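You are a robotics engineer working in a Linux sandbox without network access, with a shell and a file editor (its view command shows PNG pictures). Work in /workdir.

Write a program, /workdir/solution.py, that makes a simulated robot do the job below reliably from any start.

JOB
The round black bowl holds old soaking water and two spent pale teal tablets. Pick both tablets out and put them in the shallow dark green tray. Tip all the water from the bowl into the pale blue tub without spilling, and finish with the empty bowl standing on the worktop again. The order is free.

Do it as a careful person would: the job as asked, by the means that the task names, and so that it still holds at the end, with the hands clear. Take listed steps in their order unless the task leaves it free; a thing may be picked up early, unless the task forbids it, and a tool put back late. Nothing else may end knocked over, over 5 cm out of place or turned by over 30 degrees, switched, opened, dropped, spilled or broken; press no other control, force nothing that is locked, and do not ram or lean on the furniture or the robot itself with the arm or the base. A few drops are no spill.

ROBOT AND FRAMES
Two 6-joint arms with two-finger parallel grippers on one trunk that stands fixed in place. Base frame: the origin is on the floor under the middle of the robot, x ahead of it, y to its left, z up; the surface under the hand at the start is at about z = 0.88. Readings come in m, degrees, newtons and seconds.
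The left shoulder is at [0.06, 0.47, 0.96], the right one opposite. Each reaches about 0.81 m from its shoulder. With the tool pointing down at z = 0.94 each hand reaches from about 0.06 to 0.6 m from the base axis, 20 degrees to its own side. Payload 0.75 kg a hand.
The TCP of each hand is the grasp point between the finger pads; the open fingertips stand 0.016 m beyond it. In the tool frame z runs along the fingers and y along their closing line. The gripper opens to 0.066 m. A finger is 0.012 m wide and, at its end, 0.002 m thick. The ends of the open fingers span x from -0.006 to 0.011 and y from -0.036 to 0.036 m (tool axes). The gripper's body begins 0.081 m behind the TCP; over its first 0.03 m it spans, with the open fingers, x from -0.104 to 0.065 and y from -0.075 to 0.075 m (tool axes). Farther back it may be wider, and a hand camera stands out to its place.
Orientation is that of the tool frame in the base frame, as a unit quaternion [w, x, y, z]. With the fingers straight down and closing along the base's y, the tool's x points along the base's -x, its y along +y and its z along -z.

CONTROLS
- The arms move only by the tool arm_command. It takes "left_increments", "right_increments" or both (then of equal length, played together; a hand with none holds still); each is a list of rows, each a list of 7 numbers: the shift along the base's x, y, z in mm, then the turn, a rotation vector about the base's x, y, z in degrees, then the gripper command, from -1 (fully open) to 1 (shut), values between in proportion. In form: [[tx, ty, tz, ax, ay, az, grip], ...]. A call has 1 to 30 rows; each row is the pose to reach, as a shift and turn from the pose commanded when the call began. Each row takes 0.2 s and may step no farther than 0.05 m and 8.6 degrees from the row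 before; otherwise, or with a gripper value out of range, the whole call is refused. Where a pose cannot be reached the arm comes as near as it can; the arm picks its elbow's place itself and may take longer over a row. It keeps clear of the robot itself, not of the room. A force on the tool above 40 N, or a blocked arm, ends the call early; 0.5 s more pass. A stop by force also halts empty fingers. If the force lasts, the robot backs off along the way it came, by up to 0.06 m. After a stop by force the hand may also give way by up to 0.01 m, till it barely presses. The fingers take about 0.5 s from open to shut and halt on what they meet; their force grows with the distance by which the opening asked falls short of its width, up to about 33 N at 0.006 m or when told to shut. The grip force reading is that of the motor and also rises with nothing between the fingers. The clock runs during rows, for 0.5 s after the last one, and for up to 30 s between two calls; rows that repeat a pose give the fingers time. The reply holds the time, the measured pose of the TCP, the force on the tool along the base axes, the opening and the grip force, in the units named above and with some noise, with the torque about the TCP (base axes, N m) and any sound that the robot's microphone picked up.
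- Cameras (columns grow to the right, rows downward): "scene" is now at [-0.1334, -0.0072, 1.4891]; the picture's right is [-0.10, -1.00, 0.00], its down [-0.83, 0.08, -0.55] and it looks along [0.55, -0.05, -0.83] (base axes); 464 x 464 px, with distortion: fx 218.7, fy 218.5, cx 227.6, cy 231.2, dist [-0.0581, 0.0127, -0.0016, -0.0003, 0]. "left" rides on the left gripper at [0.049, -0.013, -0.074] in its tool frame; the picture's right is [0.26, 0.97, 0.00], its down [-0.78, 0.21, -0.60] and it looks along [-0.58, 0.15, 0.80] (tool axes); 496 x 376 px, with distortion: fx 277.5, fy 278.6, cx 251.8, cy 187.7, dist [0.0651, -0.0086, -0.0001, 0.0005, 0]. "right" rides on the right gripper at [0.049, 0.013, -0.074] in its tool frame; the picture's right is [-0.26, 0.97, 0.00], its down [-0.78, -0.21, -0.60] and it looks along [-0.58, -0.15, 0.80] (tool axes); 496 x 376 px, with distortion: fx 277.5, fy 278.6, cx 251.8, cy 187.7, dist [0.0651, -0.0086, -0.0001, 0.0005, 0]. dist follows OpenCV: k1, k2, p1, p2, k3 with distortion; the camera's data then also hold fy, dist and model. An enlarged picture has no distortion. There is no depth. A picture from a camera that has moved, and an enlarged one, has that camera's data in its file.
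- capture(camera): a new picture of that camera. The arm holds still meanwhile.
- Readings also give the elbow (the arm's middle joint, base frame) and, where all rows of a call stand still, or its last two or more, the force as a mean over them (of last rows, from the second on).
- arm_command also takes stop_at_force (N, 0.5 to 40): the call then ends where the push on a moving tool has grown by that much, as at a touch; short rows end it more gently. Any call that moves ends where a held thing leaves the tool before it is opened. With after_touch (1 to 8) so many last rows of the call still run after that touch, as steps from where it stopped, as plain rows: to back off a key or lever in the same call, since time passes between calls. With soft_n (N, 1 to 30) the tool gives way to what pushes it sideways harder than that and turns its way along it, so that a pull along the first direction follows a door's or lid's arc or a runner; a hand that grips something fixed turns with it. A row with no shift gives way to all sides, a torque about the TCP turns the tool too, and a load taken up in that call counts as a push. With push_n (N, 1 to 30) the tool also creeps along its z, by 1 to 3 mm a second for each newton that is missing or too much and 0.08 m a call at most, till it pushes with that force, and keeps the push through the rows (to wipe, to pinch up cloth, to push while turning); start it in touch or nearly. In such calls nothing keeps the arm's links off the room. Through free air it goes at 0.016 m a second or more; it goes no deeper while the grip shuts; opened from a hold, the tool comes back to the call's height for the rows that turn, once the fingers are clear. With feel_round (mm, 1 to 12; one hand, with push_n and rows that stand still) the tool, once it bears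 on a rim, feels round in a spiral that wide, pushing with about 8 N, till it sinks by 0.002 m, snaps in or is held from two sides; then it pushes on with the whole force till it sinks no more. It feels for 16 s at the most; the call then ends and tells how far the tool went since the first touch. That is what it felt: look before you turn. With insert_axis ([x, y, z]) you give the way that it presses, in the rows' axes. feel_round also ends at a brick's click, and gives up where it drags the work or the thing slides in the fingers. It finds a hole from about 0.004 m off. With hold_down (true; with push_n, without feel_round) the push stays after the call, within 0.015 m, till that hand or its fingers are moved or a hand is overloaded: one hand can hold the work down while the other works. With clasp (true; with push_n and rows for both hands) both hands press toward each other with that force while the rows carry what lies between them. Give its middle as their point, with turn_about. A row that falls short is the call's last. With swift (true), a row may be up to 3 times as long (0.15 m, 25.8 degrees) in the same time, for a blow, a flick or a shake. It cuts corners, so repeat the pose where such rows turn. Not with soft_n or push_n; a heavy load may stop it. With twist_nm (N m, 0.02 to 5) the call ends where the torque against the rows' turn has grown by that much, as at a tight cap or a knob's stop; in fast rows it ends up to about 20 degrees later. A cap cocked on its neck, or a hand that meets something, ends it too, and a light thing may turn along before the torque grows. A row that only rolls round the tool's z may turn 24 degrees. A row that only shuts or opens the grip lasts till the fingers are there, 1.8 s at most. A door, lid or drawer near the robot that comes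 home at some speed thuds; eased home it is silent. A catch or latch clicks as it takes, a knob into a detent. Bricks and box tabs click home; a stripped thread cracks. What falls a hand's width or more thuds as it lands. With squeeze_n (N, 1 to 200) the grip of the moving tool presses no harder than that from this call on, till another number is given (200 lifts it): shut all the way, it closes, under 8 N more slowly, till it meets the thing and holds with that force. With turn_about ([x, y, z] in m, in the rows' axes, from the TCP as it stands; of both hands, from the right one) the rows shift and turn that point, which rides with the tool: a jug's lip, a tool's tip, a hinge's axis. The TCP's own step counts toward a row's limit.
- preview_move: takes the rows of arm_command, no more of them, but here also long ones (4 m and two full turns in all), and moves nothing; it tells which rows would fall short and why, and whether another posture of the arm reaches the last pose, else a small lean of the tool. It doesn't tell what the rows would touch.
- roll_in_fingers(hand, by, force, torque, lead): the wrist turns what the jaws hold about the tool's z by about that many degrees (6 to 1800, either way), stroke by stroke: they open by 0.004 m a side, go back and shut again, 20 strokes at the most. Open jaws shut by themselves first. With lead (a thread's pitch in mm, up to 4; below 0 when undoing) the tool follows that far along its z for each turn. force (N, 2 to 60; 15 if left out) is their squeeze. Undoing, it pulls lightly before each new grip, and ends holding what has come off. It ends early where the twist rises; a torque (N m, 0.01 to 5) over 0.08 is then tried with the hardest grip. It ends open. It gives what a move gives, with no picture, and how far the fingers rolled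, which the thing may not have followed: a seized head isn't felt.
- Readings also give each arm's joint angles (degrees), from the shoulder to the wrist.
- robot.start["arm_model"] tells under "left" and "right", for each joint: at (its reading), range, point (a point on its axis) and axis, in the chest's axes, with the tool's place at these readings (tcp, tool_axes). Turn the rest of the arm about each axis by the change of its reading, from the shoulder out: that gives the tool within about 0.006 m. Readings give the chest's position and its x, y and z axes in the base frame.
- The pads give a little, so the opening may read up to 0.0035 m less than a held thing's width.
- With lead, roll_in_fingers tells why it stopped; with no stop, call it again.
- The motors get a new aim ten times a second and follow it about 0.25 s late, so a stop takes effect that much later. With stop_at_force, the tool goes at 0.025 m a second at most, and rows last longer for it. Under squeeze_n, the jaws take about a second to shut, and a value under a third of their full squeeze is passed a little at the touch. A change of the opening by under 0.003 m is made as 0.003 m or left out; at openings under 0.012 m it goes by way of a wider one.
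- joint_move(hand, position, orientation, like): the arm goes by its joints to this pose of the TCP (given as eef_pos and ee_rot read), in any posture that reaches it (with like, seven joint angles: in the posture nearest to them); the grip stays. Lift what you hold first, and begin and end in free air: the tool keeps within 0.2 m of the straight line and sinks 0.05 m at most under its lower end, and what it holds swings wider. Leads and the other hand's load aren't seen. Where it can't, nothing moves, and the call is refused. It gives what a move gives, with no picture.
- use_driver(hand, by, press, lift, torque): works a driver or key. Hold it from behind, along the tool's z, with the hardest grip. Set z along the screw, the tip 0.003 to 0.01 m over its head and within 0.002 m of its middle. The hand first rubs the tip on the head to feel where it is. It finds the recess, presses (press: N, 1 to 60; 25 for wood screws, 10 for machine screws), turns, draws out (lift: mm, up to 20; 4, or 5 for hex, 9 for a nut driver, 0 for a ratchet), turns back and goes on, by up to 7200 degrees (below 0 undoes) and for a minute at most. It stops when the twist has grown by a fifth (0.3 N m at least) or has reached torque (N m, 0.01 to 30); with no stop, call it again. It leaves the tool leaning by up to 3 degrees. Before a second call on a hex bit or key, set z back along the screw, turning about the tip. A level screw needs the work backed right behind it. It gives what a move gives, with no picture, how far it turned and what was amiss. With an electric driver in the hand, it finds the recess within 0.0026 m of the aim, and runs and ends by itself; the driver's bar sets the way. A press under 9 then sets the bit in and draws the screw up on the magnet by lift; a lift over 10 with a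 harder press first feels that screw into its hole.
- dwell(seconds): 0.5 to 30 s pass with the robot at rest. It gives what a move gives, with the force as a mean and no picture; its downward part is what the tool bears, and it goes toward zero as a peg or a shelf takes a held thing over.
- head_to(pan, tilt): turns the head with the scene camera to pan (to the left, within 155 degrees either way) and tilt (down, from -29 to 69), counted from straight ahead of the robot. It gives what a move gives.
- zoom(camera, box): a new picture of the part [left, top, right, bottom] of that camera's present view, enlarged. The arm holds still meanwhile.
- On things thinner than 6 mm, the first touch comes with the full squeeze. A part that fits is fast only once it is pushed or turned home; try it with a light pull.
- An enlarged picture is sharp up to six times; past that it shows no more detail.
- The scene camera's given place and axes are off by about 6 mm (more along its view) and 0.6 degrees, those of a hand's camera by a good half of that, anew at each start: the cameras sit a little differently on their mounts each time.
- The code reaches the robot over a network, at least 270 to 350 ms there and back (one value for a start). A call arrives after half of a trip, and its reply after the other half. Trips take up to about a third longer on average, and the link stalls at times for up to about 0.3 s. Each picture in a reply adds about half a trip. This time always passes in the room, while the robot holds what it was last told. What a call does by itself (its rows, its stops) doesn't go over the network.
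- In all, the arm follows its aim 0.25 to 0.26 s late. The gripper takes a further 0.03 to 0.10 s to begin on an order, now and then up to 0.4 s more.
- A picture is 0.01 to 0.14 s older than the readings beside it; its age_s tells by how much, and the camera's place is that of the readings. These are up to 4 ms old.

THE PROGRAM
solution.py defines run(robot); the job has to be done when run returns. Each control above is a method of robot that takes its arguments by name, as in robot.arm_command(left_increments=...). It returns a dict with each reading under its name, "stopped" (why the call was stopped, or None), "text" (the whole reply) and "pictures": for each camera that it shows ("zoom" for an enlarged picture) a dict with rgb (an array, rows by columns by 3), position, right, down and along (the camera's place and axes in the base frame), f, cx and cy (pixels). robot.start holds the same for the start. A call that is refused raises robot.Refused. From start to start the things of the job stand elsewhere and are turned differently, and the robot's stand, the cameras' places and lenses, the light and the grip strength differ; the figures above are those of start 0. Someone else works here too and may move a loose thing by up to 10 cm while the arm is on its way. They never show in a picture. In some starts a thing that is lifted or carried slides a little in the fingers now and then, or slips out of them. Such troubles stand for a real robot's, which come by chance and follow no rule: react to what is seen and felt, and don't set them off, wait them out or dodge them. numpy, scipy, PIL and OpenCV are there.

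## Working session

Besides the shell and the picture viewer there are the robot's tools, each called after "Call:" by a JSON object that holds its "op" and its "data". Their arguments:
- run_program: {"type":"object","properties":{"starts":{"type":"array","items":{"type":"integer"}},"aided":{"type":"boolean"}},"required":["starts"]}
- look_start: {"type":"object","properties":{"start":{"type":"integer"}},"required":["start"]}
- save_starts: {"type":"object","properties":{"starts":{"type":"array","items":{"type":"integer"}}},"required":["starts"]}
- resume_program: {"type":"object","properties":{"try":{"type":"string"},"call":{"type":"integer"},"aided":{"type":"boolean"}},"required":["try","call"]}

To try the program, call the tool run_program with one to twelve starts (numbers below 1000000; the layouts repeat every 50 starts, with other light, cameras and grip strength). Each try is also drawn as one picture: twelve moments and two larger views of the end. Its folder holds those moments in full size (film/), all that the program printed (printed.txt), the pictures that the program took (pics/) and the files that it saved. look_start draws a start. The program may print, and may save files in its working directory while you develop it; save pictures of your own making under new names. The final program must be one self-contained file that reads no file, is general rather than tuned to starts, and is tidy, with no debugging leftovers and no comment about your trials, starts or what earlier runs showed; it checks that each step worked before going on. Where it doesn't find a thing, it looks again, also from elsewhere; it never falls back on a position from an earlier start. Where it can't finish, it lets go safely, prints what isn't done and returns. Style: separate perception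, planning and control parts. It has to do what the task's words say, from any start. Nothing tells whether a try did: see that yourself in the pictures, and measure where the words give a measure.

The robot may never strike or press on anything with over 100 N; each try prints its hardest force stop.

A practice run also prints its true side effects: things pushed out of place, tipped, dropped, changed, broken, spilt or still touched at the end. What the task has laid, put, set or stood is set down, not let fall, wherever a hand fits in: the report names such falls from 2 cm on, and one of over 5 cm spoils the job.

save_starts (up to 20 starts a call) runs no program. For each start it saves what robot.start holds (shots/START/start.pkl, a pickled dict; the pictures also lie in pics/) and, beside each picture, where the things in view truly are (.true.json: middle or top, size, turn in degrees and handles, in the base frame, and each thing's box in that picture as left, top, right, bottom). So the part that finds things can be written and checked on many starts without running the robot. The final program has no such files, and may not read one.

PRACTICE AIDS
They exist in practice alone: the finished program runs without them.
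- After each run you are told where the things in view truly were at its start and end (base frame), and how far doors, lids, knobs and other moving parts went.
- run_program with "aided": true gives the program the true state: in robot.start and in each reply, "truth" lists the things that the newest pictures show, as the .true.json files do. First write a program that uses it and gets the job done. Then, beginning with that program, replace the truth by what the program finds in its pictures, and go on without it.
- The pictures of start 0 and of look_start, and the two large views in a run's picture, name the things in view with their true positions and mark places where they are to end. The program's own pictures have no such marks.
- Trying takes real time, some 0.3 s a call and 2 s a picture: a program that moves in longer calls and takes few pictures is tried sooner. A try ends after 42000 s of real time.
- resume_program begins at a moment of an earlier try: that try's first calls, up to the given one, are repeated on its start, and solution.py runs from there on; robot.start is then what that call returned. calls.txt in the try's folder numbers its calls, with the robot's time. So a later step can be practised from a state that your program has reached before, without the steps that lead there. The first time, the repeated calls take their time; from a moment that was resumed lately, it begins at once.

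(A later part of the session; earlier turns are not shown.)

```bash
cd /workdir/dev; cat p0_head.py p1_perception.py
```

```text
"""Move two tablets from a bowl of water to a tray, empty the bowl into a tub, and stand it back.

Perception: the scene camera maps the worktop. A hand camera matches the worktop's speckle against
that map, which tells where the hand truly is; things are found by fitting their outlines.
Planning: grasps and the pour are chosen among candidates by reach and clearance.
Control: moves are closed on the readings, and every step is checked before the next one.
"""
import contextlib
import copy
import functools
import itertools
from dataclasses import dataclass

import cv2
import numpy as np
from scipy import ndimage
from scipy.optimize import least_squares
from scipy.spatial.transform import Rotation

# Sizes are in metres and angles in degrees.
WORKTOP = 0.88
FLOOR = 0.005                       # thickness of a vessel's floor
BOWL_RADIUS, BOWL_FOOT_RADIUS, BOWL_HEIGHT, WALL = 0.0515, 0.0425, 0.061, 0.002
TABLET_RADIUS, TABLET_HEIGHT = 0.012, 0.007
BOX_SIZES = {"tray": (0.11, 0.12, 0.03), "tub": (0.14, 0.11, 0.035)}
FULL_GAP = 0.066
TIP = np.array([0.0036, 0.0, 0.016])   # middle of the fingertips in the tool frame
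AHEAD, LEFT, UP = np.eye(3)
HANDS, VESSELS = ("left", "right"), ("bowl", "tray", "tub")


class Trouble(Exception):
    """A step did not work."""


def unit(v):
    return v / np.maximum(np.linalg.norm(v, axis=-1, keepdims=True), 1e-9)


def heading(angle):
    angle = np.radians(angle)
    return np.stack([np.cos(angle), np.sin(angle), np.zeros_like(angle)], -1)


def bearing(v):
    return np.degrees(np.arctan2(v[..., 1], v[..., 0]))


def wrap(angle):
    return (angle + 180) % 360 - 180


def turn(axis, angle):
    """Rotation matrices about an axis; axis and angle may be arrays."""
    vectors = np.radians(angle)[..., None] * np.asarray(axis, float)
    return Rotation.from_rotvec(vectors.reshape(-1, 3)).as_matrix().reshape(*vectors.shape, 3)


def turn_between(start, end):
    """Rotation vector, in degrees, that takes one orientation to another."""
    return Rotation.from_matrix(end @ start.T).as_rotvec(degrees=True)


def combinations(*choices):
    """One flat array per list of choices, which together run through all combinations."""
    return [values.ravel() for values in np.meshgrid(*choices, indexing="ij")]


@dataclass
class Pose:
    """A position with axes, or a whole array of them."""
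    position: np.ndarray
    axes: np.ndarray

    def __matmul__(self, other):
        return Pose(self.position + (self.axes @ other.position[..., None])[..., 0], self.axes @ other.axes)

    def __getitem__(self, index):
        return Pose(self.position[index], self.axes[index])

    def apply(self, points):
        origin = self.position if self.position.ndim == 1 else self.position[..., None, :]
        return points @ np.swapaxes(self.axes, -1, -2) + origin

    def inverse(self):
        back = np.swapaxes(self.axes, -1, -2)
        return Pose(-(back @ self.position[..., None])[..., 0], back)

    def moved(self, shift=(0, 0, 0), rotation=(0, 0, 0)):
        return Pose(self.position + shift, turn(rotation, 1) @ self.axes)

    def backed(self, distance):
        return Pose(self.position - distance * self.axes[..., 2], self.axes)


def tip_pose(tip, axes):
    """Tool pose that has the fingertips at a point."""
    return Pose(tip - axes @ TIP, axes)


def read_pose(reply, hand):
    w, x, y, z = reply[hand + "_ee_rot"]
    return Pose(np.array(reply[hand + "_eef_pos"]), Rotation.from_quat([x, y, z, w]).as_matrix())


def finger_points(gap, side, lengths):
    """Corners of one wedge-shaped finger's cross-sections at these distances from its tip."""
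    return np.array([[x, side * (gap / 2 + depth), TIP[2] - s] for s in lengths
                     for x in (TIP[0] - 0.005 - 0.334 * s, TIP[0] + 0.005 + 0.211 * s)
                     for depth in (0.086 * s, 0.0017 + 0.402 * s)])


# ---------------------------------------------------------------------------------- perception

class Grid:
    """A raster over the work area: rows run along x and columns along y."""

    def __init__(self, step, low=(0.16, -0.5), high=(0.8, 0.5)):
        self.step, self.low = step, np.array(low)
        self.xy = np.stack(np.meshgrid(*[np.arange(a, b, step) for a, b in zip(low, high)], indexing="ij"), -1)

    def at(self, z):
        return np.dstack([self.xy, np.full(self.xy.shape[:2], z)])

    def cells(self, points):
        return np.rint((points[..., :2] - self.low) / self.step).astype(np.int32)

    def lookup(self, image, points):
        cells = self.cells(points)
        return image[np.clip(cells[..., 0], 0, image.shape[0] - 1), np.clip(cells[..., 1], 0, image.shape[1] - 1)]


FINE, COARSE = Grid(0.001), Grid(0.004)
MIDDLE = (np.abs(COARSE.xy - [0.42, 0]) < [0.12, 0.35]).all(-1)     # mostly bare worktop
WITHIN_REACH = (COARSE.xy[..., 0] < 0.73) & (np.abs(COARSE.xy[..., 1]) < 0.42)


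def above(value, low, high):
    return np.clip((value - low) / (high - low), 0, 1)


class View:
    """A picture together with the camera that took it."""

    def __init__(self, picture):
        self.rgb = picture["rgb"].astype(np.float32)
        u, _, vt = np.linalg.svd(np.array([picture["right"], picture["down"], picture["along"]]).T)
        self.pose = Pose(np.array(picture["position"], float), u @ vt)
        self.lens = np.array([[picture["f"], 0, picture["cx"]],
                              [0, picture.get("fy", picture["f"]), picture["cy"]], [0, 0, 1.0]])
        self.dist = np.array(picture.get("dist", np.zeros(5)), float)
        self.open = np.ones(self.rgb.shape[:2], bool)

    def seen_from(self, pose):
        view = copy.copy(self)
        view.pose = pose
        return view

    def blinded(self, bodies):
        """The view with what lies behind some convex bodies left out of account."""
        view = copy.copy(self)
        covered = np.any([silhouette(self, body) for body in bodies], 0)
        view.open = ~ndimage.binary_dilation(covered, iterations=4)
        return view

    def project(self, points):
        local = (points - self.pose.position) @ self.pose.axes
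        depth = np.maximum(local[..., 2], 1e-4)
        x, y = local[..., 0] / depth, local[..., 1] / depth
        r2 = np.minimum(x * x + y * y, 3.0)
        k1, k2, p1, p2, k3 = self.dist
        gain = 1 + r2 * (k1 + r2 * (k2 + r2 * k3))
        bent = np.stack([x * gain + 2 * p1 * x * y + p2 * (r2 + 2 * x * x),
                         y * gain + 2 * p2 * x * y + p1 * (r2 + 2 * y * y)], -1)
        pixels = bent * self.lens[[0, 1], [0, 1]] + self.lens[:2, 2]
        return np.where((r2 < 3.0)[..., None], pixels, -1e3)

    def rays(self, pixels):
        flat = cv2.undistortPoints(np.asarray(pixels, float).reshape(-1, 1, 2), self.lens, self.dist)[:, 0]
        return np.c_[flat, np.ones(len(flat))] @ self.pose.axes.T

    def on_level(self, pixels, z):
        rays = self.rays(pixels)
        return self.pose.position + rays * ((z - self.pose.position[2]) / rays[:, 2:])

    def from_above(self, image, points):
        """Resamples an image of this view on a raster of points; what is out of view is 0."""
        pixels = self.project(points).astype(np.float32)
        return cv2.remap(image, pixels[..., 0], pixels[..., 1], cv2.INTER_LINEAR)

    def balance(self, bare):
        """Derives colour measures that are relative to the bare worktop, given as a mask on COARSE."""
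        samples = self.from_above(self.rgb, COARSE.at(WORKTOP))[bare]
        samples = samples[samples.min(1) > 0]
        if len(samples) < 50:
            samples = self.rgb.reshape(-1, 3)
        level = samples.mean(1)
        grey = np.median(samples[level >= 0.5 * np.percentile(level, 90)], 0)
        smooth = cv2.GaussianBlur(self.rgb, (0, 0), 1.2)
        red, green, blue = np.moveaxis(np.log((smooth + 2) / (grey + 2)), -1, 0)
        self.light, self.greenness, self.blueness = (red + green + blue) / 3, green - red, blue - green
        self.glare = smooth.max(2) > 248
        self.brightness = (self.rgb / grey).mean(2)
        self.darkness = -3 * self.brightness
        return self

    def likeness(self, name):
        """How well each pixel's colour suits a vessel or the worktop, from 0 to 1."""
        light, green, blue = self.light, self.greenness, self.blueness
        if name == "bowl":
            return above(-light, 0.4, 0.7) * above(blue - green, -0.17, -0.09)
        if name == "tray":
            return above(green - blue, 0.08, 0.17) * above(green, 0.05, 0.11) * above(-light, -0.15, 0.05)
        if name == "tub":
            return np.maximum(above(green + blue, 0.06, 0.14) * above(blue, -0.02, 0.03), self.glare) * above(light, -0.3, -0.05)
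        tint = np.maximum(np.abs(green), np.maximum(np.abs(blue), np.abs(green + blue)))
        return ((tint < 0.08) & (light > -0.55) & (light < 0.45) & ~self.glare).astype(np.float32)


def ring(radius, z, count=48):
    angles = np.linspace(0, 2 * np.pi, count, endpoint=False)
    return np.c_[radius * np.cos(angles), radius * np.sin(angles), np.full(count, z)]


def rounded_box(length, width, z, corner=0.012):
    points = ring(corner, z, 24) @ turn(UP, 7.5).T
    points[:, :2] += np.sign(points[:, :2]) * [length / 2 - corner, width / 2 - corner]
    return points


SHAPES = {"bowl": np.r_[ring(BOWL_FOOT_RADIUS, 0), ring(BOWL_RADIUS, BOWL_HEIGHT)],
          "tablet": np.r_[ring(TABLET_RADIUS, TABLET_HEIGHT - 0.001, 24), ring(TABLET_RADIUS, TABLET_HEIGHT, 24)],
          **{name: np.r_[rounded_box(a - 0.005, b - 0.005, 0.005), rounded_box(a - 0.002, b - 0.002, h)]
             for name, (a, b, h) in BOX_SIZES.items()}}


@dataclass(eq=False)
class Thing:
    name: str
    foot: np.ndarray        # the middle of its underside
    yaw: float = 0.0
    support: float = 0.0    # the share of its outline that the picture bore out

    @property
    def pose(self):
        return Pose(self.foot, turn(UP, self.yaw))

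    @property
    def points(self):
        return self.pose.apply(SHAPES[self.name])

    @property
    def height(self):
        return SHAPES[self.name][:, 2].max()

    def distance(self, point):
        return np.linalg.norm(point[..., :2] - self.foot[:2], axis=-1)

    def outside_by(self, points):
        """Level distance of points from the rim: negative within it."""
        if self.name not in BOX_SIZES:
            return self.distance(points) - SHAPES[self.name][:, 0].max()
        beyond = np.abs(self.pose.inverse().apply(points)[..., :2]) - np.array(BOX_SIZES[self.name][:2]) / 2 + 0.012
        return np.linalg.norm(np.maximum(beyond, 0), axis=-1) + np.minimum(beyond.max(-1), 0) - 0.012


def outline_weights(pixels, spacing):
    """Evenly spaced samples of a convex outline, as blends of its corners, and their outward normals."""
    hull = cv2.convexHull(pixels.astype(np.float32), returnPoints=False)[:, 0]
    edges = pixels[np.roll(hull, -1)] - pixels[hull]
    lengths = np.maximum(np.linalg.norm(edges, axis=1), 1e-6)
    starts = np.cumsum(lengths) - lengths
    along = np.arange(0, lengths.sum(), max(spacing, lengths.sum() / 300))
    edge = np.searchsorted(starts, along, side="right") - 1
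    share = (along - starts[edge]) / lengths[edge]
    weights = np.zeros((len(along), len(pixels)))
    weights[np.arange(len(along)), hull[edge]] = 1 - share
    weights[np.arange(len(along)), np.roll(hull, -1)[edge]] += share
    normals = unit(edges[edge] @ np.array([[0.0, -1.0], [1.0, 0.0]]))
    outward = np.sign(((weights @ pixels - pixels.mean(0)) * normals).sum(1, keepdims=True))
    return weights, normals * outward


def fit_outlines(view, image, bodies, start, reaches, prior):
    """Fits convex bodies to the places where an image falls off from their inside to their outside.

    bodies(values) gives a list of point sets; prior is how far each value may be expected to stray.
    Returns the values and the share of the outline in sight that lies on such an edge.
    """
    values, support, image = np.array(start, float), 0.0, np.where(view.open, image, np.nan)
    for reach in reaches:
        samples = [outline_weights(view.project(body), 2.0) for body in bodies(values)]
        normals = np.vstack([normal for _, normal in samples])

        def outline(v):
            return view.project(np.vstack([w @ body for (w, _), body in zip(samples, bodies(v))]))

        steps = np.arange(-reach - 3, reach + 3.1, 0.5)
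        lines = outline(values)[:, None] + normals[:, None] * steps[:, None]
        profile = ndimage.map_coordinates(image, [lines[..., 1], lines[..., 0]], order=1, cval=np.nan)
        fall = np.nan_to_num(-ndimage.gaussian_filter1d(profile, 2.0, axis=1, order=1))[:, 5:-5]
        rows, peak = np.arange(len(fall)), fall[:, 1:-1].argmax(1) + 1
        before, best, after = fall[rows, peak - 1], fall[rows, peak], fall[rows, peak + 1]
        found = (best > 0.0375) & (best >= np.maximum(before, after))
        if found.sum() < 8:
            return values, 0.0
        offset = steps[peak + 5] + 0.25 * (before - after) / np.minimum(before - 2 * best + after, -1e-9)
        edges = outline(values) + normals * np.where(found, offset, 0)[:, None]

        def misfit(v):
            return np.r_[((outline(v) - edges) * normals).sum(1)[found], (v - start) / prior]

        values = least_squares(misfit, values, loss="cauchy", f_scale=max(0.7, reach / 6), x_scale=prior).x
        in_sight = np.isfinite(profile).all(1).sum()
        support = (np.abs(misfit(values)[:found.sum()]) < 0.7 * reach).sum() / max(in_sight, found.sum(), 0.6 * len(found))
    return values, support


def fit_thing(view, image, guess, slack):
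    """Refines where a thing stands that is light in an image, given a guess that is good to about slack.

    The size is left a little free for vessels: colour edges are blurred, and the range is not exact.
    """
    def bodies(values):
        x, y, yaw, size = values
        return [Thing(guess.name, np.array([x, y, guess.foot[2]]), yaw).pose.apply(SHAPES[guess.name] * size)]

    pixels_per_metre = view.lens[0, 0] / np.linalg.norm(guess.foot - view.pose.position)
    reaches = np.clip(pixels_per_metre * np.array([slack, slack / 2, 0.0025]), 3, 30)
    prior = np.array([0.02, 0.02, *{"tablet": (0.01, 1e-5), "bowl": (0.01, 0.003)}.get(guess.name, (20.0, 0.01))])
    (x, y, yaw, size), support = fit_outlines(view, image, bodies, [*guess.foot[:2], guess.yaw, 1.0], reaches, prior)
    return Thing(guess.name, np.array([x, y, guess.foot[2]]), yaw, support * (abs(size - 1) < 0.1))


def silhouette(view, points):
    mask = np.zeros(view.rgb.shape[:2], np.uint8)
    cv2.fillConvexPoly(mask, cv2.convexHull(np.rint(view.project(points)).astype(np.int32)), 1)
    return mask > 0


def disc(radius, step):
    size = 2 * int(radius / step) + 1
    return cv2.getStructuringElement(cv2.MORPH_ELLIPSE, (size, size)).astype(np.float32)


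def blobs(view, image, grid, z, radius, allowed, count):
    """The places, best first, where a round patch at height z stands out in an image."""
    top = view.from_above(image * view.open, grid.at(z))
    inner, middle, outer = [disc(radius * scale, grid.step) for scale in (0.9, 1.35, 1.8)]
    sums = [cv2.filter2D(top, -1, kernel, borderType=cv2.BORDER_CONSTANT) for kernel in (inner, middle, outer)]
    score = (sums[0] / inner.sum() - 0.8 * (sums[2] - sums[1]) / (outer.sum() - middle.sum())) * allowed
    places = []
    while len(places) < count and score.max() > 0.25:
        places.append(grid.xy[np.unravel_index(score.argmax(), score.shape)])
        score[np.linalg.norm(grid.xy - places[-1], axis=-1) < 1.5 * radius] = 0
    return places


def find_vessel(view, name, near=None):
    """The bowl, tray or tub in a view, optionally not far from where it was; None if it doesn't show."""
    likeness = view.likeness(name)
    edges = view.darkness if name == "bowl" else likeness
    allowed = WITHIN_REACH if near is None else near.distance(COARSE.xy) < 0.15

    def filling(thing):
        mask = silhouette(view, thing.points) & view.open
        return likeness[mask].mean() if mask.any() else 0.0

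    found = [] if near is None else [fit_thing(view, edges, near, 0.008)]
    middle = WORKTOP + SHAPES[name][:, 2].max() * 0.55
    shifts = np.stack(combinations(*[np.arange(-0.024, 0.025, 0.008)] * 2, [0]), -1)
    yaws = [0] if name == "bowl" else range(0, 180, 10)
    for place in blobs(view, likeness, COARSE, middle, 0.05 if name == "bowl" else 0.06, allowed, 3):
        guess = max((Thing(name, np.array([*place, WORKTOP]), yaw) for yaw in yaws), key=filling)
        guess = max((Thing(name, guess.foot + shift, guess.yaw) for shift in shifts), key=filling)
        if filling(guess) > 0.4:
            guess = fit_thing(view, edges, guess, 0.015)
            found += [fit_thing(view, edges, Thing(name, guess.foot, guess.yaw + yaw), 0.008) for yaw in (0, 90)[:len(yaws)]]
    found = [thing for thing in found if thing.support > 0.45 and filling(thing) > 0.5]
    return max(found, key=lambda thing: thing.support * filling(thing), default=None)


def has_left(view, vessel):
    """Whether bare worktop shows where a vessel is thought to stand."""
    middle = vessel.points.mean(0)
    inside = silhouette(view, middle + 0.9 * (vessel.points - middle))
    bare = ndimage.binary_opening((view.likeness("worktop") > view.likeness(vessel.name)) & inside & view.open)
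    return bare.sum() > 0.015 * inside.sum()


def find_tablets(view, region, z):
    """The tablets that lie at height z in a region, a mask on COARSE: discs greener or lighter than it."""
    ground = region & (view.from_above(view.open.astype(np.float32), COARSE.at(z)) > 0.99)
    if not ground.any():
        return []
    level = np.exp(view.light)
    mint = view.greenness * level / (level + 0.25)
    usual_level, usual_mint = [np.median(view.from_above(image, COARSE.at(z))[ground]) for image in (level, mint)]
    image = np.maximum(above(mint - usual_mint, 0.02, 0.1), above(level - usual_level, 0.1, 0.6))
    grid = Grid(0.0015, COARSE.xy[ground].min(0) - 0.025, COARSE.xy[ground].max(0) + 0.025)
    tablets = []
    for place in blobs(view, image, grid, z + TABLET_HEIGHT, TABLET_RADIUS, COARSE.lookup(region, grid.xy), 4):
        tablet = fit_thing(view, image, Thing("tablet", np.array([*place, z])), 0.005)
        if tablet.support > 0.45 and all(tablet.distance(other.foot) > TABLET_RADIUS for other in tablets):
            tablets.append(tablet)
    return tablets[:2]


def holds_water(view, bowl):
    """Whether the bowl's floor, where it shows past the rim, has the light grey of water and not its own black."""
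    floor = bowl.pose.apply(ring(BOWL_FOOT_RADIUS - 0.008, FLOOR))
    opening = bowl.pose.apply(ring(BOWL_RADIUS - 0.008, BOWL_HEIGHT))
    shows = silhouette(view, floor) & silhouette(view, opening)
    return shows.any() and np.percentile(view.brightness[shows], 30) > 0.33


def speckle(view):
    """The worktop's grain as seen from above on FINE, and the mask of where it shows."""
    points = FINE.at(WORKTOP)
    level = np.log(view.from_above(view.brightness, points) + 0.04)
    grain = cv2.GaussianBlur(level, (0, 0), 1.0) - cv2.GaussianBlur(level, (0, 0), 3.5)
    plain = (view.from_above(view.likeness("worktop"), points) > 0.5) & (np.abs(grain) < 0.14)
    plain = cv2.erode(cv2.medianBlur(plain.astype(np.uint8), 3), np.ones((7, 7), np.uint8)) > 0
    return np.clip(grain, -0.06, 0.06) * plain, plain


class WorktopMap:
    """What the scene camera tells of the worktop: its grain, and where it is bare."""

    def __init__(self, views):
        self.eye = views[0].pose.position
        self.grain = np.zeros(FINE.xy.shape[:2], np.float32)
        plain = np.zeros(self.grain.shape, bool)
        for view in views:
            grain, shows = speckle(view)
            self.grain[shows & ~plain] = grain[shows & ~plain]
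            plain |= shows
        energy = cv2.cornerMinEigenVal(cv2.GaussianBlur(self.grain, (0, 0), 1.0), 15)
        speckled = plain & (energy > 0.3 * np.median(energy[plain & COARSE.lookup(MIDDLE, FINE.xy)]))
        patches, _ = ndimage.label(ndimage.binary_opening(FINE.lookup(speckled, COARSE.xy), np.ones((3, 3))))
        self.bare = patches == 1 + np.bincount(patches.ravel(), minlength=2)[1:].argmax()

    def covered(self, points):
        """The spots of the worktop that points hide from the scene camera."""
        sight = points - self.eye
        return self.eye + sight * (WORKTOP - self.eye[2]) / sight[..., 2:]

    def free(self, vessels):
        """Where on COARSE nothing but the vessels stands on the worktop."""
        hidden = np.zeros(self.bare.shape, np.uint8)
        for vessel in vessels:
            cv2.fillConvexPoly(hidden, cv2.convexHull(COARSE.cells(self.covered(vessel.points))[:, ::-1].copy()), 1)
        free = self.bare | ndimage.binary_dilation(hidden, iterations=3)
        return ~ndimage.binary_opening(np.pad(~free, 2, constant_values=True), np.ones((4, 4)))[2:-2, 2:-2]

    def clutter_heights(self, free):
        """The most that whatever stands beyond the free worktop can rise above it, on COARSE."""
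        clutter = ~free & (COARSE.xy[..., 0] > np.percentile(COARSE.xy[free][:, 0], 15))
        heights, standing = np.zeros(free.shape), clutter.copy()
        for height in np.arange(0, 0.1, 0.005):
            standing &= COARSE.lookup(clutter, self.covered(COARSE.at(WORKTOP + height)))
            heights += 0.005 * standing
        return ndimage.maximum_filter(heights, 5)

    def matches(self, view, reach, half=14):
        """Pixels of a view and the points of the map whose grain they show."""
        grain, plain = speckle(view)
        cover = cv2.blur(plain.astype(np.float32), (2 * half + 1,) * 2, borderType=cv2.BORDER_CONSTANT)
        cells = np.argwhere(cover[half:-half:10, half:-half:10] > 0.75) * 10 + half
        cells = cells[np.argsort(np.linalg.norm(FINE.xy[tuple(cells.T)] - view.pose.position[:2], axis=1))[:600]]
        padded, span = np.pad(self.grain, reach + half), 2 * (reach + half) + 1
        pairs = []
        for i, j in cells[::max(1, len(cells) // 200)]:
            patch = grain[i - half:i + half + 1, j - half:j + half + 1]
            score = cv2.matchTemplate(padded[i:i + span, j:j + span], patch, cv2.TM_CCORR_NORMED)
            a, b = np.unravel_index(score.argmax(), score.shape)
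            if score[a, b] > 0.4 and 0 < min(a, b) and max(a, b) < 2 * reach:
                finer = [0.5 * (low - high) / min(low - 2 * peak + high, -1e-9)
                         for low, peak, high in (score[a - 1:a + 2, b], score[a, b - 1:b + 2])]
                pairs.append([*FINE.xy[i, j], *(FINE.xy[i, j] + (np.array([a, b]) + finer - reach) * FINE.step)])
        pairs = np.reshape(pairs, (-1, 2, 2))
        return pairs[:, 0], pairs[:, 1]

    def locate(self, view):
        """The view with its camera's true pose, or None if too little of the worktop shows."""
        for reach in (45, 10, 4):
            seen, mapped = self.matches(view.balance(self.bare), reach)
            if len(seen) < 12:
                return None
            if reach > 10:
                _, agree = cv2.estimateAffine2D(seen * 1000, mapped * 1000, ransacReprojThreshold=2.5)
                seen, mapped = seen[agree[:, 0] > 0], mapped[agree[:, 0] > 0]
                if len(seen) < 8:
                    return None
            pixels = view.project(np.c_[seen, np.full(len(seen), WORKTOP)])

            def corrected(change):
                return view.seen_from(view.pose.moved(change[:3] / 1000, change[3:]))

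            def misfit(change):
                miss = (corrected(change).on_level(pixels, WORKTOP)[:, :2] - mapped) * 1000
                return np.r_[miss.ravel(), change * [0.02, 0.02, 0.02, 0.05, 0.05, 0.05]]

            fit = least_squares(misfit, np.zeros(6), loss="cauchy", f_scale=1.0 if reach > 10 else 0.4)
            view = corrected(fit.x)
        close = np.linalg.norm(fit.fun[:-6].reshape(-1, 2), axis=1) < 0.8
        spread = np.sqrt(np.linalg.eigvalsh(np.cov(mapped[close].T))) if close.sum() >= 25 else [0.0]
        return view.balance(self.bare) if min(spread) > 0.015 else None


def calibrate_mount(view, nominal, gap):
    """The hand camera's pose in the tool frame, from the outline of the fingers, and the support for it."""
    def fingers(change):
        correction = nominal @ nominal.moved(change[:3], change[3:]).inverse()
        return [correction.apply(finger_points(gap, side, (0, 0.035))) for side in (-1, 1)]

    prior = np.array([0.004, 0.004, 0.004, 0.1, 0.1, 0.1])
    change, support = fit_outlines(view.seen_from(nominal), view.darkness, fingers, np.zeros(6), (30, 14, 6, 3), prior)
    return nominal.moved(change[:3], change[3:]), support


def range_error(view, bowl):
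    """The shift of a camera, in its own axes, that gives the bowl its known size."""
    def body(values):
        return [SHAPES["bowl"] * values[2] + [*values[:2], WORKTOP]]

    (x, y, scale), support = fit_outlines(view, view.darkness, body, [*bowl.foot[:2], 1.0], (8, 4, 3),
                                          np.array([0.02, 0.02, 0.1]))
    if support < 0.6 or abs(scale - 1) > 0.06:
        return np.zeros(3)
    return (view.pose.position - [x, y, WORKTOP]) @ view.pose.axes * (1 / scale - 1)
```

```bash
cd /workdir/dev; cat p2_planning.py
```

```text
# ------------------------------------------------------------------------------------ planning

SHOULDERS = {"left": np.array([0.06, 0.47, 0.96]), "right": np.array([0.06, -0.47, 0.96])}
UPPER_ARM, FOREARM, HAND_LENGTH, STRETCH = 0.306, 0.3, 0.2, 0.594
DOWN = np.diag([-1.0, 1.0, -1.0])
TABLET_GAP, RIM_GAP = 0.032, 0.026      # how wide the fingers open for a grasp
PINCH_DEPTH = 0.024                     # how far the fingertips reach below the bowl's rim
RIM_LEVEL = WORKTOP + BOWL_HEIGHT
CARRY_LEVEL = WORKTOP + 0.075           # the underside of a carried bowl passes over tray and tub
SKIM_LEVEL = WORKTOP + 0.04             # a tablet is carried low, so that it has not far to fall
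TAPER = np.degrees(np.arctan2(BOWL_RADIUS - BOWL_FOOT_RADIUS, BOWL_HEIGHT))
TILTS = np.arange(0.0, 103.0, 3.0)
READY = 10                              # index of a tilt at which no water runs yet
FLOWING = (TILTS > 55) & (TILTS < 90)
LIP = np.array([BOWL_RADIUS, 0, BOWL_HEIGHT])
BOWL_SKIN = np.linspace(*np.split(SHAPES["bowl"], 2), 5).reshape(-1, 3)
HAND_BODY = np.vstack([np.stack(combinations(*block), -1) for block in (
    ((-0.03, 0.03), (-0.08, -0.04, 0, 0.04, 0.08), (-0.081, -0.115)),       # rail
    ((0.067,), (-0.026, 0, 0.026), (-0.079, -0.105)),                       # camera
    ((-0.11, -0.07), (-0.03, 0.03), (-0.1, -0.17)),                         # bracket
    ((-0.04, 0.04), (-0.04, 0.04), (-0.15, -0.2, -0.24)))])                 # wrist


def tool_axes(yaw, lean=0.0, bank=0.0):
    """Fingers that close across the heading yaw, tipped from straight down towards it by lean."""
    return turn(UP, yaw) @ turn(LEFT, -np.asarray(lean)) @ turn(AHEAD, bank) @ DOWN


def lean_of(pose):
    return np.degrees(np.arcsin(-pose.axes[2, 0]))


def both_fingers(gap, spacing):
    return np.vstack([finger_points(gap, side, np.arange(0, 0.08, spacing)) for side in (-1, 1)])


def swing(start, end):
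    """Rotation vector, in degrees, of the shortest turn from one direction to another."""
    return unit(np.cross(start, end)) * np.degrees(np.arccos(np.clip(start @ end, -1, 1)))


def glide(start, end, step, step_angle):
    """Poses from start to end in even steps."""
    shift, rotation = end.position - start.position, turn_between(start.axes, end.axes)
    count = np.ceil(max(np.linalg.norm(shift) / step, np.linalg.norm(rotation) / step_angle, 1))
    return [start.moved(share * shift, share * rotation) for share in np.arange(1, count + 1) / count]


def cheapest_path(cost, start):
    """Cells of a table of costs, whose columns wrap round, from a column of the first row to the last row's first."""
    moves = np.array([(1, 0), (1, 1), (1, -1), (0, 1), (0, -1)])
    to_go = np.full((len(cost) + 1, cost.shape[1]), np.inf)
    to_go[-2, 0] = 0
    for _ in range(sum(cost.shape)):
        options = np.array([np.roll(to_go, -move, (0, 1))[:-1] + np.hypot(*move) * cost for move in moves])
        to_go[:-1] = np.minimum(to_go[:-1], options.min(0))
    cells = [(0, start)]
    while to_go[cells[-1]] > 0:
        cells.append(tuple((cells[-1] + moves[options[:, cells[-1][0], cells[-1][1]].argmin()]) % to_go.shape))
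    return tuple(np.transpose(cells))


class Reach:
    """What an arm can reach, reckoned from its build."""

    def __init__(self, hand):
        self.shoulder = SHOULDERS[hand]

    def span(self, poses):
        """The wrist's place, counted from the shoulder."""
        return poses.position - HAND_LENGTH * poses.axes[..., 2] - self.shoulder

    def elbow(self, span):
        """The elbow's place, counted from the shoulder."""
        length = np.linalg.norm(span, axis=-1, keepdims=True)
        along = (length ** 2 + UPPER_ARM ** 2 - FOREARM ** 2) / (2 * length)
        upward = np.cross(unit(span), unit(np.cross(UP, span)))
        return unit(span) * along + upward * np.sqrt(np.maximum(UPPER_ARM ** 2 - along ** 2, 0))

    def forearm(self, poses):
        """Points along the middle of the forearm."""
        span = self.span(poses)
        return self.shoulder + np.linspace(self.elbow(span), span, 8, axis=-2)

    def joint_axes(self, poses):
        """The axes about which shoulder and elbow bend, the forearm swivels and the wrist bends."""
        span = self.span(poses)
        forearm = unit(span - self.elbow(span))
        return unit(np.cross(UP, span)), forearm, unit(np.cross(forearm, poses.axes[..., 2]))

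    def margin(self, poses):
        """How far, roughly in metres, the arm stays from its limits and from a straight wrist."""
        def angle(sine, cosine):
            return np.degrees(np.arctan2(sine.sum(-1), cosine.sum(-1)))

        x, y, z = np.moveaxis(poses.axes, -1, 0)
        span, (side, forearm, hinge) = self.span(poses), self.joint_axes(poses)
        length, bend = np.linalg.norm(span, axis=-1), angle(np.cross(forearm, z) * hinge, forearm * z)
        swivel, roll = angle(z * side, z * np.cross(side, forearm)), angle(-x * hinge, y * hinge)
        degrees = np.min([bend - 20, 120 - bend, 150 - np.abs(swivel), 166 - np.abs(roll)], 0)
        return np.min([STRETCH - length, length - 0.2, self.elbow(span)[..., 2] - 0.06, 0.002 * degrees], 0)

    def pulled_in(self, poses, stretch=STRETCH + 0.002):
        """Poses, drawn level towards the shoulder where they would stretch the arm too far."""
        span = self.span(poses)
        level = span * [1, 1, 0]
        excess = np.linalg.norm(level, axis=-1) - np.sqrt(stretch ** 2 - span[..., 2] ** 2)
        return poses.moved(-unit(level) * np.maximum(excess, 0)[..., None])

    def route(self, start, end, step, pivot=TIP, lift=None):
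        """Poses by which a pivot in the tool frame goes straight from start to end, raised by lift(poses).

        The hand turns about the vertical when, and whichever way round, its joints allow.
        """
        def values(pose):
            yaw = bearing(turn(swing(pose.axes[:, 2], -UP), 1) @ -pose.axes[:, 0])
            return yaw, np.r_[pose.apply(pivot), turn_between(DOWN, turn(UP, -yaw) @ pose.axes)]

        (first_yaw, first), (last_yaw, last) = values(start), values(end)
        count = max(np.linalg.norm((last - first)[:3]) / step, np.linalg.norm((last - first)[3:]) / 3)
        blend = np.linspace(first, last, int(count) + 2)[:, None]
        axes = turn(UP, last_yaw + np.arange(0, 360, 4)) @ turn(blend[..., 3:], 1) @ DOWN
        poses = Pose(blend[..., :3] - axes @ pivot, axes)
        height = lift(poses) if lift else np.zeros(axes.shape[:2])
        poses = self.pulled_in(poses.moved(height[..., None] * UP))
        cost = 1 + 30 * height + np.exp(np.minimum(-self.margin(poses) / 0.0025, 12))
        return poses[cheapest_path(cost, round((first_yaw - last_yaw) / 4) % 90)]


class Calibration:
    """The error of an arm's readings: offsets of its six joints and of the map, fitted to its camera's looks."""

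    LIKELY_OFFSETS = np.array([2, 2, 2, 5, 3, 4, 0.01, 0.01, 0.003])
    NOISE = np.array([0.002, 0.002, 0.002, 0.4, 0.4, 0.4])

    def __init__(self, hand):
        self.reach, self.looks = Reach(hand), []
        self.offsets, self.unexplained = np.zeros(9), np.zeros(6)

    def effects(self, reading):
        """How each offset shifts and turns the tool."""
        span, (side, forearm, hinge) = self.reach.span(reading), self.reach.joint_axes(reading)
        axes = np.array([UP, side, side, forearm, hinge, reading.axes[:, 2]])
        joints = self.reach.shoulder + np.array([0 * span, 0 * span, self.reach.elbow(span), span, span, span])
        return np.c_[np.c_[np.radians(np.cross(axes, reading.position - joints)), axes].T, np.eye(6, 3)]

    def learn(self, reading, camera, mount):
        self.looks.append((reading, camera))
        pairs = [(read, seen @ mount.inverse()) for read, seen in self.looks]
        errors = [np.r_[true.position - read.position, turn_between(read.axes, true.axes)] for read, true in pairs]
        design = np.vstack([self.effects(read) / self.NOISE[:, None] for read, _ in pairs])
        self.offsets = np.linalg.solve(design.T @ design + np.diag(self.LIKELY_OFFSETS ** -2),
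                                       design.T @ (errors / self.NOISE).ravel())
        self.unexplained = errors[-1] - self.effects(reading) @ self.offsets

    def error(self, reading):
        return (self.effects(reading) @ self.offsets + self.unexplained).reshape(2, 3)

    def true(self, reading):
        return reading.moved(*self.error(reading))

    def as_read(self, pose):
        reading = pose
        for _ in range(3):
            reading = pose.moved(*-self.error(reading))
        return reading


class Scene:
    """Where the things stand, and the room that they leave for a hand."""

    def __init__(self, vessels, worktop):
        self.vessels, self.worktop, self.tablets = vessels, worktop, []
        self.free = worktop.free(vessels.values())
        self.clutter = worktop.clutter_heights(self.free)

    def holder(self, thing):
        """The name of the vessel that a thing lies in, if any."""
        return next((name for name, vessel in self.vessels.items() if vessel.outside_by(thing.foot) < 0), None)

    def tablets_in(self, name):
        return [tablet for tablet in self.tablets if self.holder(tablet) == name]

    def note_tablets(self, name, found):
        """Takes over the tablets found in a vessel; those known there that were not seen keep their places."""
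        unseen = self.tablets_in(name)
        for tablet in found[:len(unseen)]:
            unseen.remove(min(unseen, key=lambda known: known.distance(tablet.foot)))
        self.tablets = [tablet for tablet in self.tablets if self.holder(tablet) != name] + found + unseen

    def update(self, vessel):
        """Notes a vessel's new place, to which its tablets go along; tells how far it has moved."""
        shift = vessel.foot - self.vessels[vessel.name].foot
        for tablet in self.tablets_in(vessel.name):
            tablet.foot = tablet.foot + shift
        self.vessels[vessel.name] = vessel
        return np.linalg.norm(shift)

    def clearance(self, points, within=None, ignoring=()):
        """The least gap between each set of points and the things, from inside the vessel named within."""
        height, clutter = points[..., 2] - WORKTOP, COARSE.lookup(self.clutter, points)
        gaps = np.where(clutter > 0, height - clutter, 1.0)
        for name, vessel in self.vessels.items():
            if name not in ignoring:
                over, beside = height - vessel.height, vessel.outside_by(points)
                if name == within:
                    beside = -beside - 2 * WALL + np.minimum(over, 0) * np.tan(np.radians(TAPER))
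                gaps = np.minimum(gaps, np.maximum(beside, over))
        return gaps.min(-1)

    def lift_over(self, points, gap=0.012):
        """How far each set of points has to rise to pass over the things."""
        clutter = COARSE.lookup(self.clutter, points)
        heights = [vessel.height + gap - 2 * np.maximum(vessel.outside_by(points) - gap, 0) for vessel in self.vessels.values()]
        return np.maximum((WORKTOP + np.max([clutter, *heights], 0) - points[..., 2]).max(-1), 0)

    def body_clearance(self, poses, ignoring=()):
        points = poses.apply(HAND_BODY)
        return np.minimum(self.clearance(points, ignoring=ignoring), points[..., 2].min(-1) - WORKTOP)

    def tablet_clearance(self, points, but=None):
        gaps = [np.maximum(tablet.outside_by(points), points[..., 2] - tablet.foot[2] - TABLET_HEIGHT).min(-1)
                for tablet in self.tablets if tablet is not but]
        return np.min([np.ones(points.shape[:-2])] + gaps, 0)

    def hidden_share(self, name, points):
        """How much of a vessel's rim each set of points, taken as balls, hides from the scene camera."""
        rim = self.worktop.covered(self.vessels[name].points[-24::2])
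        gaps = np.linalg.norm(self.worktop.covered(points)[..., None, :] - rim, axis=-1)
        return (gaps.min(-2) < 0.04).mean(-1)

    def free_spots(self, radius, ignoring=()):
        """Spots of the worktop that are bare for a radius around."""
        spots = COARSE.at(WORKTOP)[ndimage.distance_transform_edt(self.free) * COARSE.step > radius + 0.012]
        things = [vessel for name, vessel in self.vessels.items() if name not in ignoring] + self.tablets
        return spots[np.all([thing.outside_by(spots) > radius for thing in things], 0)]


@dataclass
class Choice:
    """The best of some candidate poses, if there is any."""
    pose: Pose = None
    score: float = -np.inf

    @classmethod
    def among(cls, poses, scores, allowed):
        if not np.any(allowed):
            return cls()
        index = np.argmax(np.where(allowed, scores, -np.inf))
        return cls(poses[index], scores[index])


def tips_at(poses, level):
    """The poses straight along the fingers at which their tips are at a level."""
    return poses.backed(((level - (poses.position + poses.axes @ TIP)[..., 2]) / -poses.axes[..., 2, 2])[..., None])


def plan_look(reach, mount, target, distance, near=None):
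    """A pose from which the hand camera looks down at a target, optionally with axes near given ones."""
    yaw, lean = combinations(np.arange(-160, 161, 10), np.arange(-20, 56, 5))
    axes = tool_axes(bearing(target - reach.shoulder) + yaw, lean)
    sight = unit(TIP + [0, 0, 0.045] - mount.position)
    poses = Pose(target - axes @ (mount.position + distance * sight), axes)
    lowest = poses.apply(both_fingers(FULL_GAP, 0.07))[..., 2].min(-1)
    poses = poses.moved(np.maximum(RIM_LEVEL + 0.035 - lowest, 0)[..., None] * UP)
    cost = np.abs(lean + 10) + 0.1 * np.abs(yaw)
    if near is not None:
        cost = Rotation.from_matrix(axes @ near.T).magnitude() + np.radians(1.2 * np.maximum(lean, 0))
    return Choice.among(poses, -cost, reach.margin(poses) > 0.005)


def plan_pick(scene, reach, tablet, near=None):
    """A grasp of a tablet whose fingers fit past the walls around it, optionally with axes near given ones."""
    if near is None:
        axes = tool_axes(*combinations(np.arange(0, 360, 10), np.arange(-28, 41, 4), np.arange(-8, 9, 4)))
    else:
        axes = turn(np.stack(combinations(*[np.arange(-6, 7, 2)] * 2, np.arange(-12, 13, 4)), -1), 1) @ near
    grasps = tip_pose(tablet.foot + 0.002 * (UP + axes[..., 2]), axes)
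    margin = np.minimum(reach.margin(grasps), reach.margin(tips_at(grasps, RIM_LEVEL + 0.012)))
    grasps, margin = grasps[margin > 0], margin[margin > 0]
    points = grasps.apply(both_fingers(TABLET_GAP, 0.005))
    room = np.min([scene.clearance(points, scene.holder(tablet)), scene.tablet_clearance(points, but=tablet),
                   scene.body_clearance(grasps) - 0.01], 0)
    bank, slant, facing_robot = np.abs(grasps.axes[:, 2, 1]), 1 + grasps.axes[:, 2, 2], grasps.axes[:, 0, 0]
    scores = (np.minimum(room, 0.008) + 0.08 * np.minimum(margin, 0.03)
              - 0.02 * bank - 0.01 * slant - 0.001 * np.maximum(facing_robot, 0))
    return Choice.among(grasps, scores, room > (-0.001 if near is None else -0.003))


def holding_points(spacing):
    """Points of a held tablet and of the fingers on it."""
    return np.r_[both_fingers(TABLET_GAP + 0.004, spacing), ring(TABLET_RADIUS, TIP[2], 8)]


def plan_place(scene, reach, spots, grasp):
    """Where, among spots in order of preference, and how the tablet taken with a grasp is let go."""
    index, yaw, lean = combinations(np.arange(len(spots)), np.arange(0, 360, 15), np.arange(-15, 51, 5))
    tipping, turning = np.abs(lean - lean_of(grasp)), np.abs(wrap(yaw - bearing(-grasp.axes[:, 0])))
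    poses = tip_pose(spots[index] + np.outer(0.003 + 0.008 * np.sin(np.radians(tipping)), UP), tool_axes(yaw, lean))
    margin = np.minimum(reach.margin(poses), reach.margin(poses.moved(0.05 * UP)))
    cost = 0.000002 * tipping ** 2 + 0.00002 * turning + 0.002 * index / len(spots)
    poses, cost, margin = (values[margin > 0] for values in (poses, cost, margin))
    points = poses.apply(holding_points(0.01))
    holder = scene.holder(Thing("tablet", spots[0]))
    room = np.min([scene.clearance(points, holder), scene.tablet_clearance(points) + 0.006,
                   scene.body_clearance(poses)], 0)
    return Choice.among(poses, np.minimum(room, 0.018) + 0.2 * np.minimum(margin, 0.025) - cost, room > -0.03)


def tablet_route(scene, reach, start, end):
    """Poses by which a held tablet skims over the things to above a pose."""
    points = np.r_[holding_points(0.015), HAND_BODY]
    start, end = [pose.moved((SKIM_LEVEL - pose.apply(TIP)[2]) * UP) for pose in (start, end)]
    return reach.route(start, end, 0.008, lift=lambda poses: scene.lift_over(poses.apply(points)))


def tray_spots(scene):
    """Spots on the tray's floor that are clear of the tablets there, from the middle outward."""
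    offsets = np.stack(combinations(*[np.arange(-0.028, 0.029, 0.007)] * 2, [FLOOR]), -1)
    spots = scene.vessels["tray"].pose.apply(offsets[np.argsort(np.linalg.norm(offsets, axis=1))])
    gaps = np.min([np.ones(len(spots))] + [tablet.distance(spots) for tablet in scene.tablets_in("tray")], 0)
    return spots[gaps >= min(0.034, gaps.max())]


def pinch(side, lean):
    """The tool's pose, in the bowl's frame, for a pinch of the rim at bearing 0.

    side is 1 or -1 for the two ways round; lean tips the fingers along the rim.
    """
    axes = turn(LEFT, TAPER) @ tool_axes(-90.0 * side, lean)
    radius = BOWL_RADIUS - 1.5 * WALL - 0.5 * PINCH_DEPTH * np.tan(np.radians(TAPER))
    middle = np.array([radius, 0, BOWL_HEIGHT - 0.5 * PINCH_DEPTH])
    return tip_pose(middle + axes[:, 2] * 0.5 * PINCH_DEPTH / -axes[2, 2], axes)


def plan_standing(scene, reach, hold, spots, cost=0.0, towards=0.0, turns=np.arange(-180, 180, 10)):
    """The pose of the bowl, standing on one of some spots, in which a hand with a hold has most room.

    Its bearing differs from towards by one of some turns, and rather by a small one.
    """
    index, angle = combinations(np.arange(len(spots)), turns)
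    bowls = Pose(spots[index], turn(UP, towards + angle))
    tools = bowls @ hold
    margin = np.minimum(reach.margin(tools), reach.margin(tools.moved((PINCH_DEPTH + 0.012) * UP)))
    room = np.minimum(scene.body_clearance(tools, ["bowl"]),
                      scene.clearance(tools.apply(both_fingers(RIM_GAP, 0.02)), ignoring=["bowl"]) + 0.01)
    cost = np.broadcast_to(cost, len(spots))[index] + 0.00005 * np.abs(angle)
    return Choice.among(bowls, np.minimum(room, 0.025) + np.minimum(margin, 0.025) - cost, (room > 0.014) & (margin > 0))


def bowl_route(reach, hold, start, end):
    """Tool poses by which the bowl goes upright, at carrying height, from above one pose to above another."""
    start, end = [bowl.moved((CARRY_LEVEL - bowl.position[2]) * UP) @ hold for bowl in (start, end)]
    return reach.route(start, end, 0.012, pivot=hold.inverse().position)


def can_carry(reach, hold, start, end):
    return reach.margin(bowl_route(reach, hold, start, end)).min() > -0.004


@functools.cache
def tipping_paths():
    """For each way to pour, the bowl's poses in the tub's frame as it tips with its lip as low as fits."""
    tub, towards = Thing("tub", np.zeros(3)), np.arange(0, 360, 15)[:, None, None]
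    axes = turn(UP, towards) @ turn(LEFT, TILTS)
    spouts = np.arange(0, 0.041, 0.004)[:, None, None] * heading(towards)
    positions = spouts - axes @ LIP
    points = Pose(positions, axes).apply(BOWL_SKIN)
    dip = np.clip(2 * (-tub.outside_by(points) - 0.012), 0, tub.height - FLOOR) * (TILTS > TILTS[READY])[:, None]
    heights = (tub.height + 0.012 + 0.012 * (TILTS <= TILTS[READY])[:, None] - dip - points[..., 2]).max(-1)
    heights = np.maximum(heights, tub.height - 0.01)
    cost = heights[..., FLOWING].mean(-1) + (tub.outside_by(spouts[:, :, 0]) > -0.042)
    best = np.arange(len(cost)), cost.argmin(1)
    return Pose(positions[best] + heights[best][..., None] * UP, axes[:, 0])


def tipped_tools(reach, hold, bowls, tilts):
    """Tool poses for a tipped bowl. While it is nearly upright it keeps near the shoulder, which eases the wrist."""
    return reach.pulled_in(bowls @ hold, np.interp(tilts, TILTS[[0, READY - 1, READY]], [0.52, 0.575, 1.0]))


def plan_pour(scene, reach, hold, towards=None):
    """The bowl's poses as it tips over the tub, with its lip low and the tub in the scene camera's sight.

    If the bowl has a bearing already, given as towards, pours that start near it are preferred.
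    """
    paths = scene.vessels["tub"].pose @ tipping_paths()
    index, lip = combinations(np.arange(len(paths.position)), np.arange(75, 286, 15))
    bowls = Pose(paths.position[index], paths.axes[index] @ turn(UP, -lip[:, None]))
    bowls = tipped_tools(reach, hold, bowls, TILTS) @ hold.inverse()
    within_reach = reach.margin(bowls @ hold).min(-1) > 0
    bowls, lips = bowls[within_reach], paths.apply(LIP[None])[index[within_reach], :, 0]
    hand = (bowls @ hold).apply(np.r_[HAND_BODY, both_fingers(0, 0.035)])
    room = np.min([scene.clearance(hand, ignoring=["bowl"]), hand[..., 2].min(-1) - WORKTOP - 0.005,
                   scene.clearance(bowls.apply(SHAPES["bowl"][::4]), ignoring=["bowl", "tub"]) + 0.015], 0)
    extra = np.maximum(0.024 - room, 0)
    bowls = bowls.moved(extra[..., None] * UP)
    margin = reach.margin(bowls @ hold).min(-1)
    fall = (lips[..., 2] + extra)[:, FLOWING].mean(-1) - WORKTOP - FLOOR
    ready = bowls[:, READY]
    hidden = scene.hidden_share("tub", np.hstack([ready.apply(0.6 * SHAPES["bowl"][::8]), (ready @ hold).apply(HAND_BODY),
                                                  reach.forearm(ready @ hold)]))
    turning = 0 if towards is None else np.abs(wrap(bearing(bowls.axes[:, 0, :, 0]) - towards))
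    scores = np.minimum(margin, 0.03) - 3 * fall - 0.3 * extra.max(-1) - 0.06 * hidden ** 2 - 0.00003 * turning
    return Choice.among(bowls, scores, (margin > 0) & (fall < 0.05))


def righting_route(reach, hold, bowl):
    """Tool poses by which a tipped bowl comes upright about the lowest point of its rim, at carrying height."""
    rim = ring(BOWL_RADIUS, BOWL_HEIGHT)
    lip, back, shares = rim[bowl.apply(rim)[:, 2].argmin()], swing(bowl.axes[:, 2], UP), np.linspace(0.1, 1, 10)
    axes = turn(back, shares) @ bowl.axes
    bowls = Pose(bowl.apply(lip) - axes @ lip, axes)
    bowls = bowls.moved(np.maximum(CARRY_LEVEL - bowls.apply(SHAPES["bowl"])[..., 2].min(-1), 0)[:, None] * UP)
    return tipped_tools(reach, hold, bowls, np.linalg.norm(back) * (1 - shares))
```

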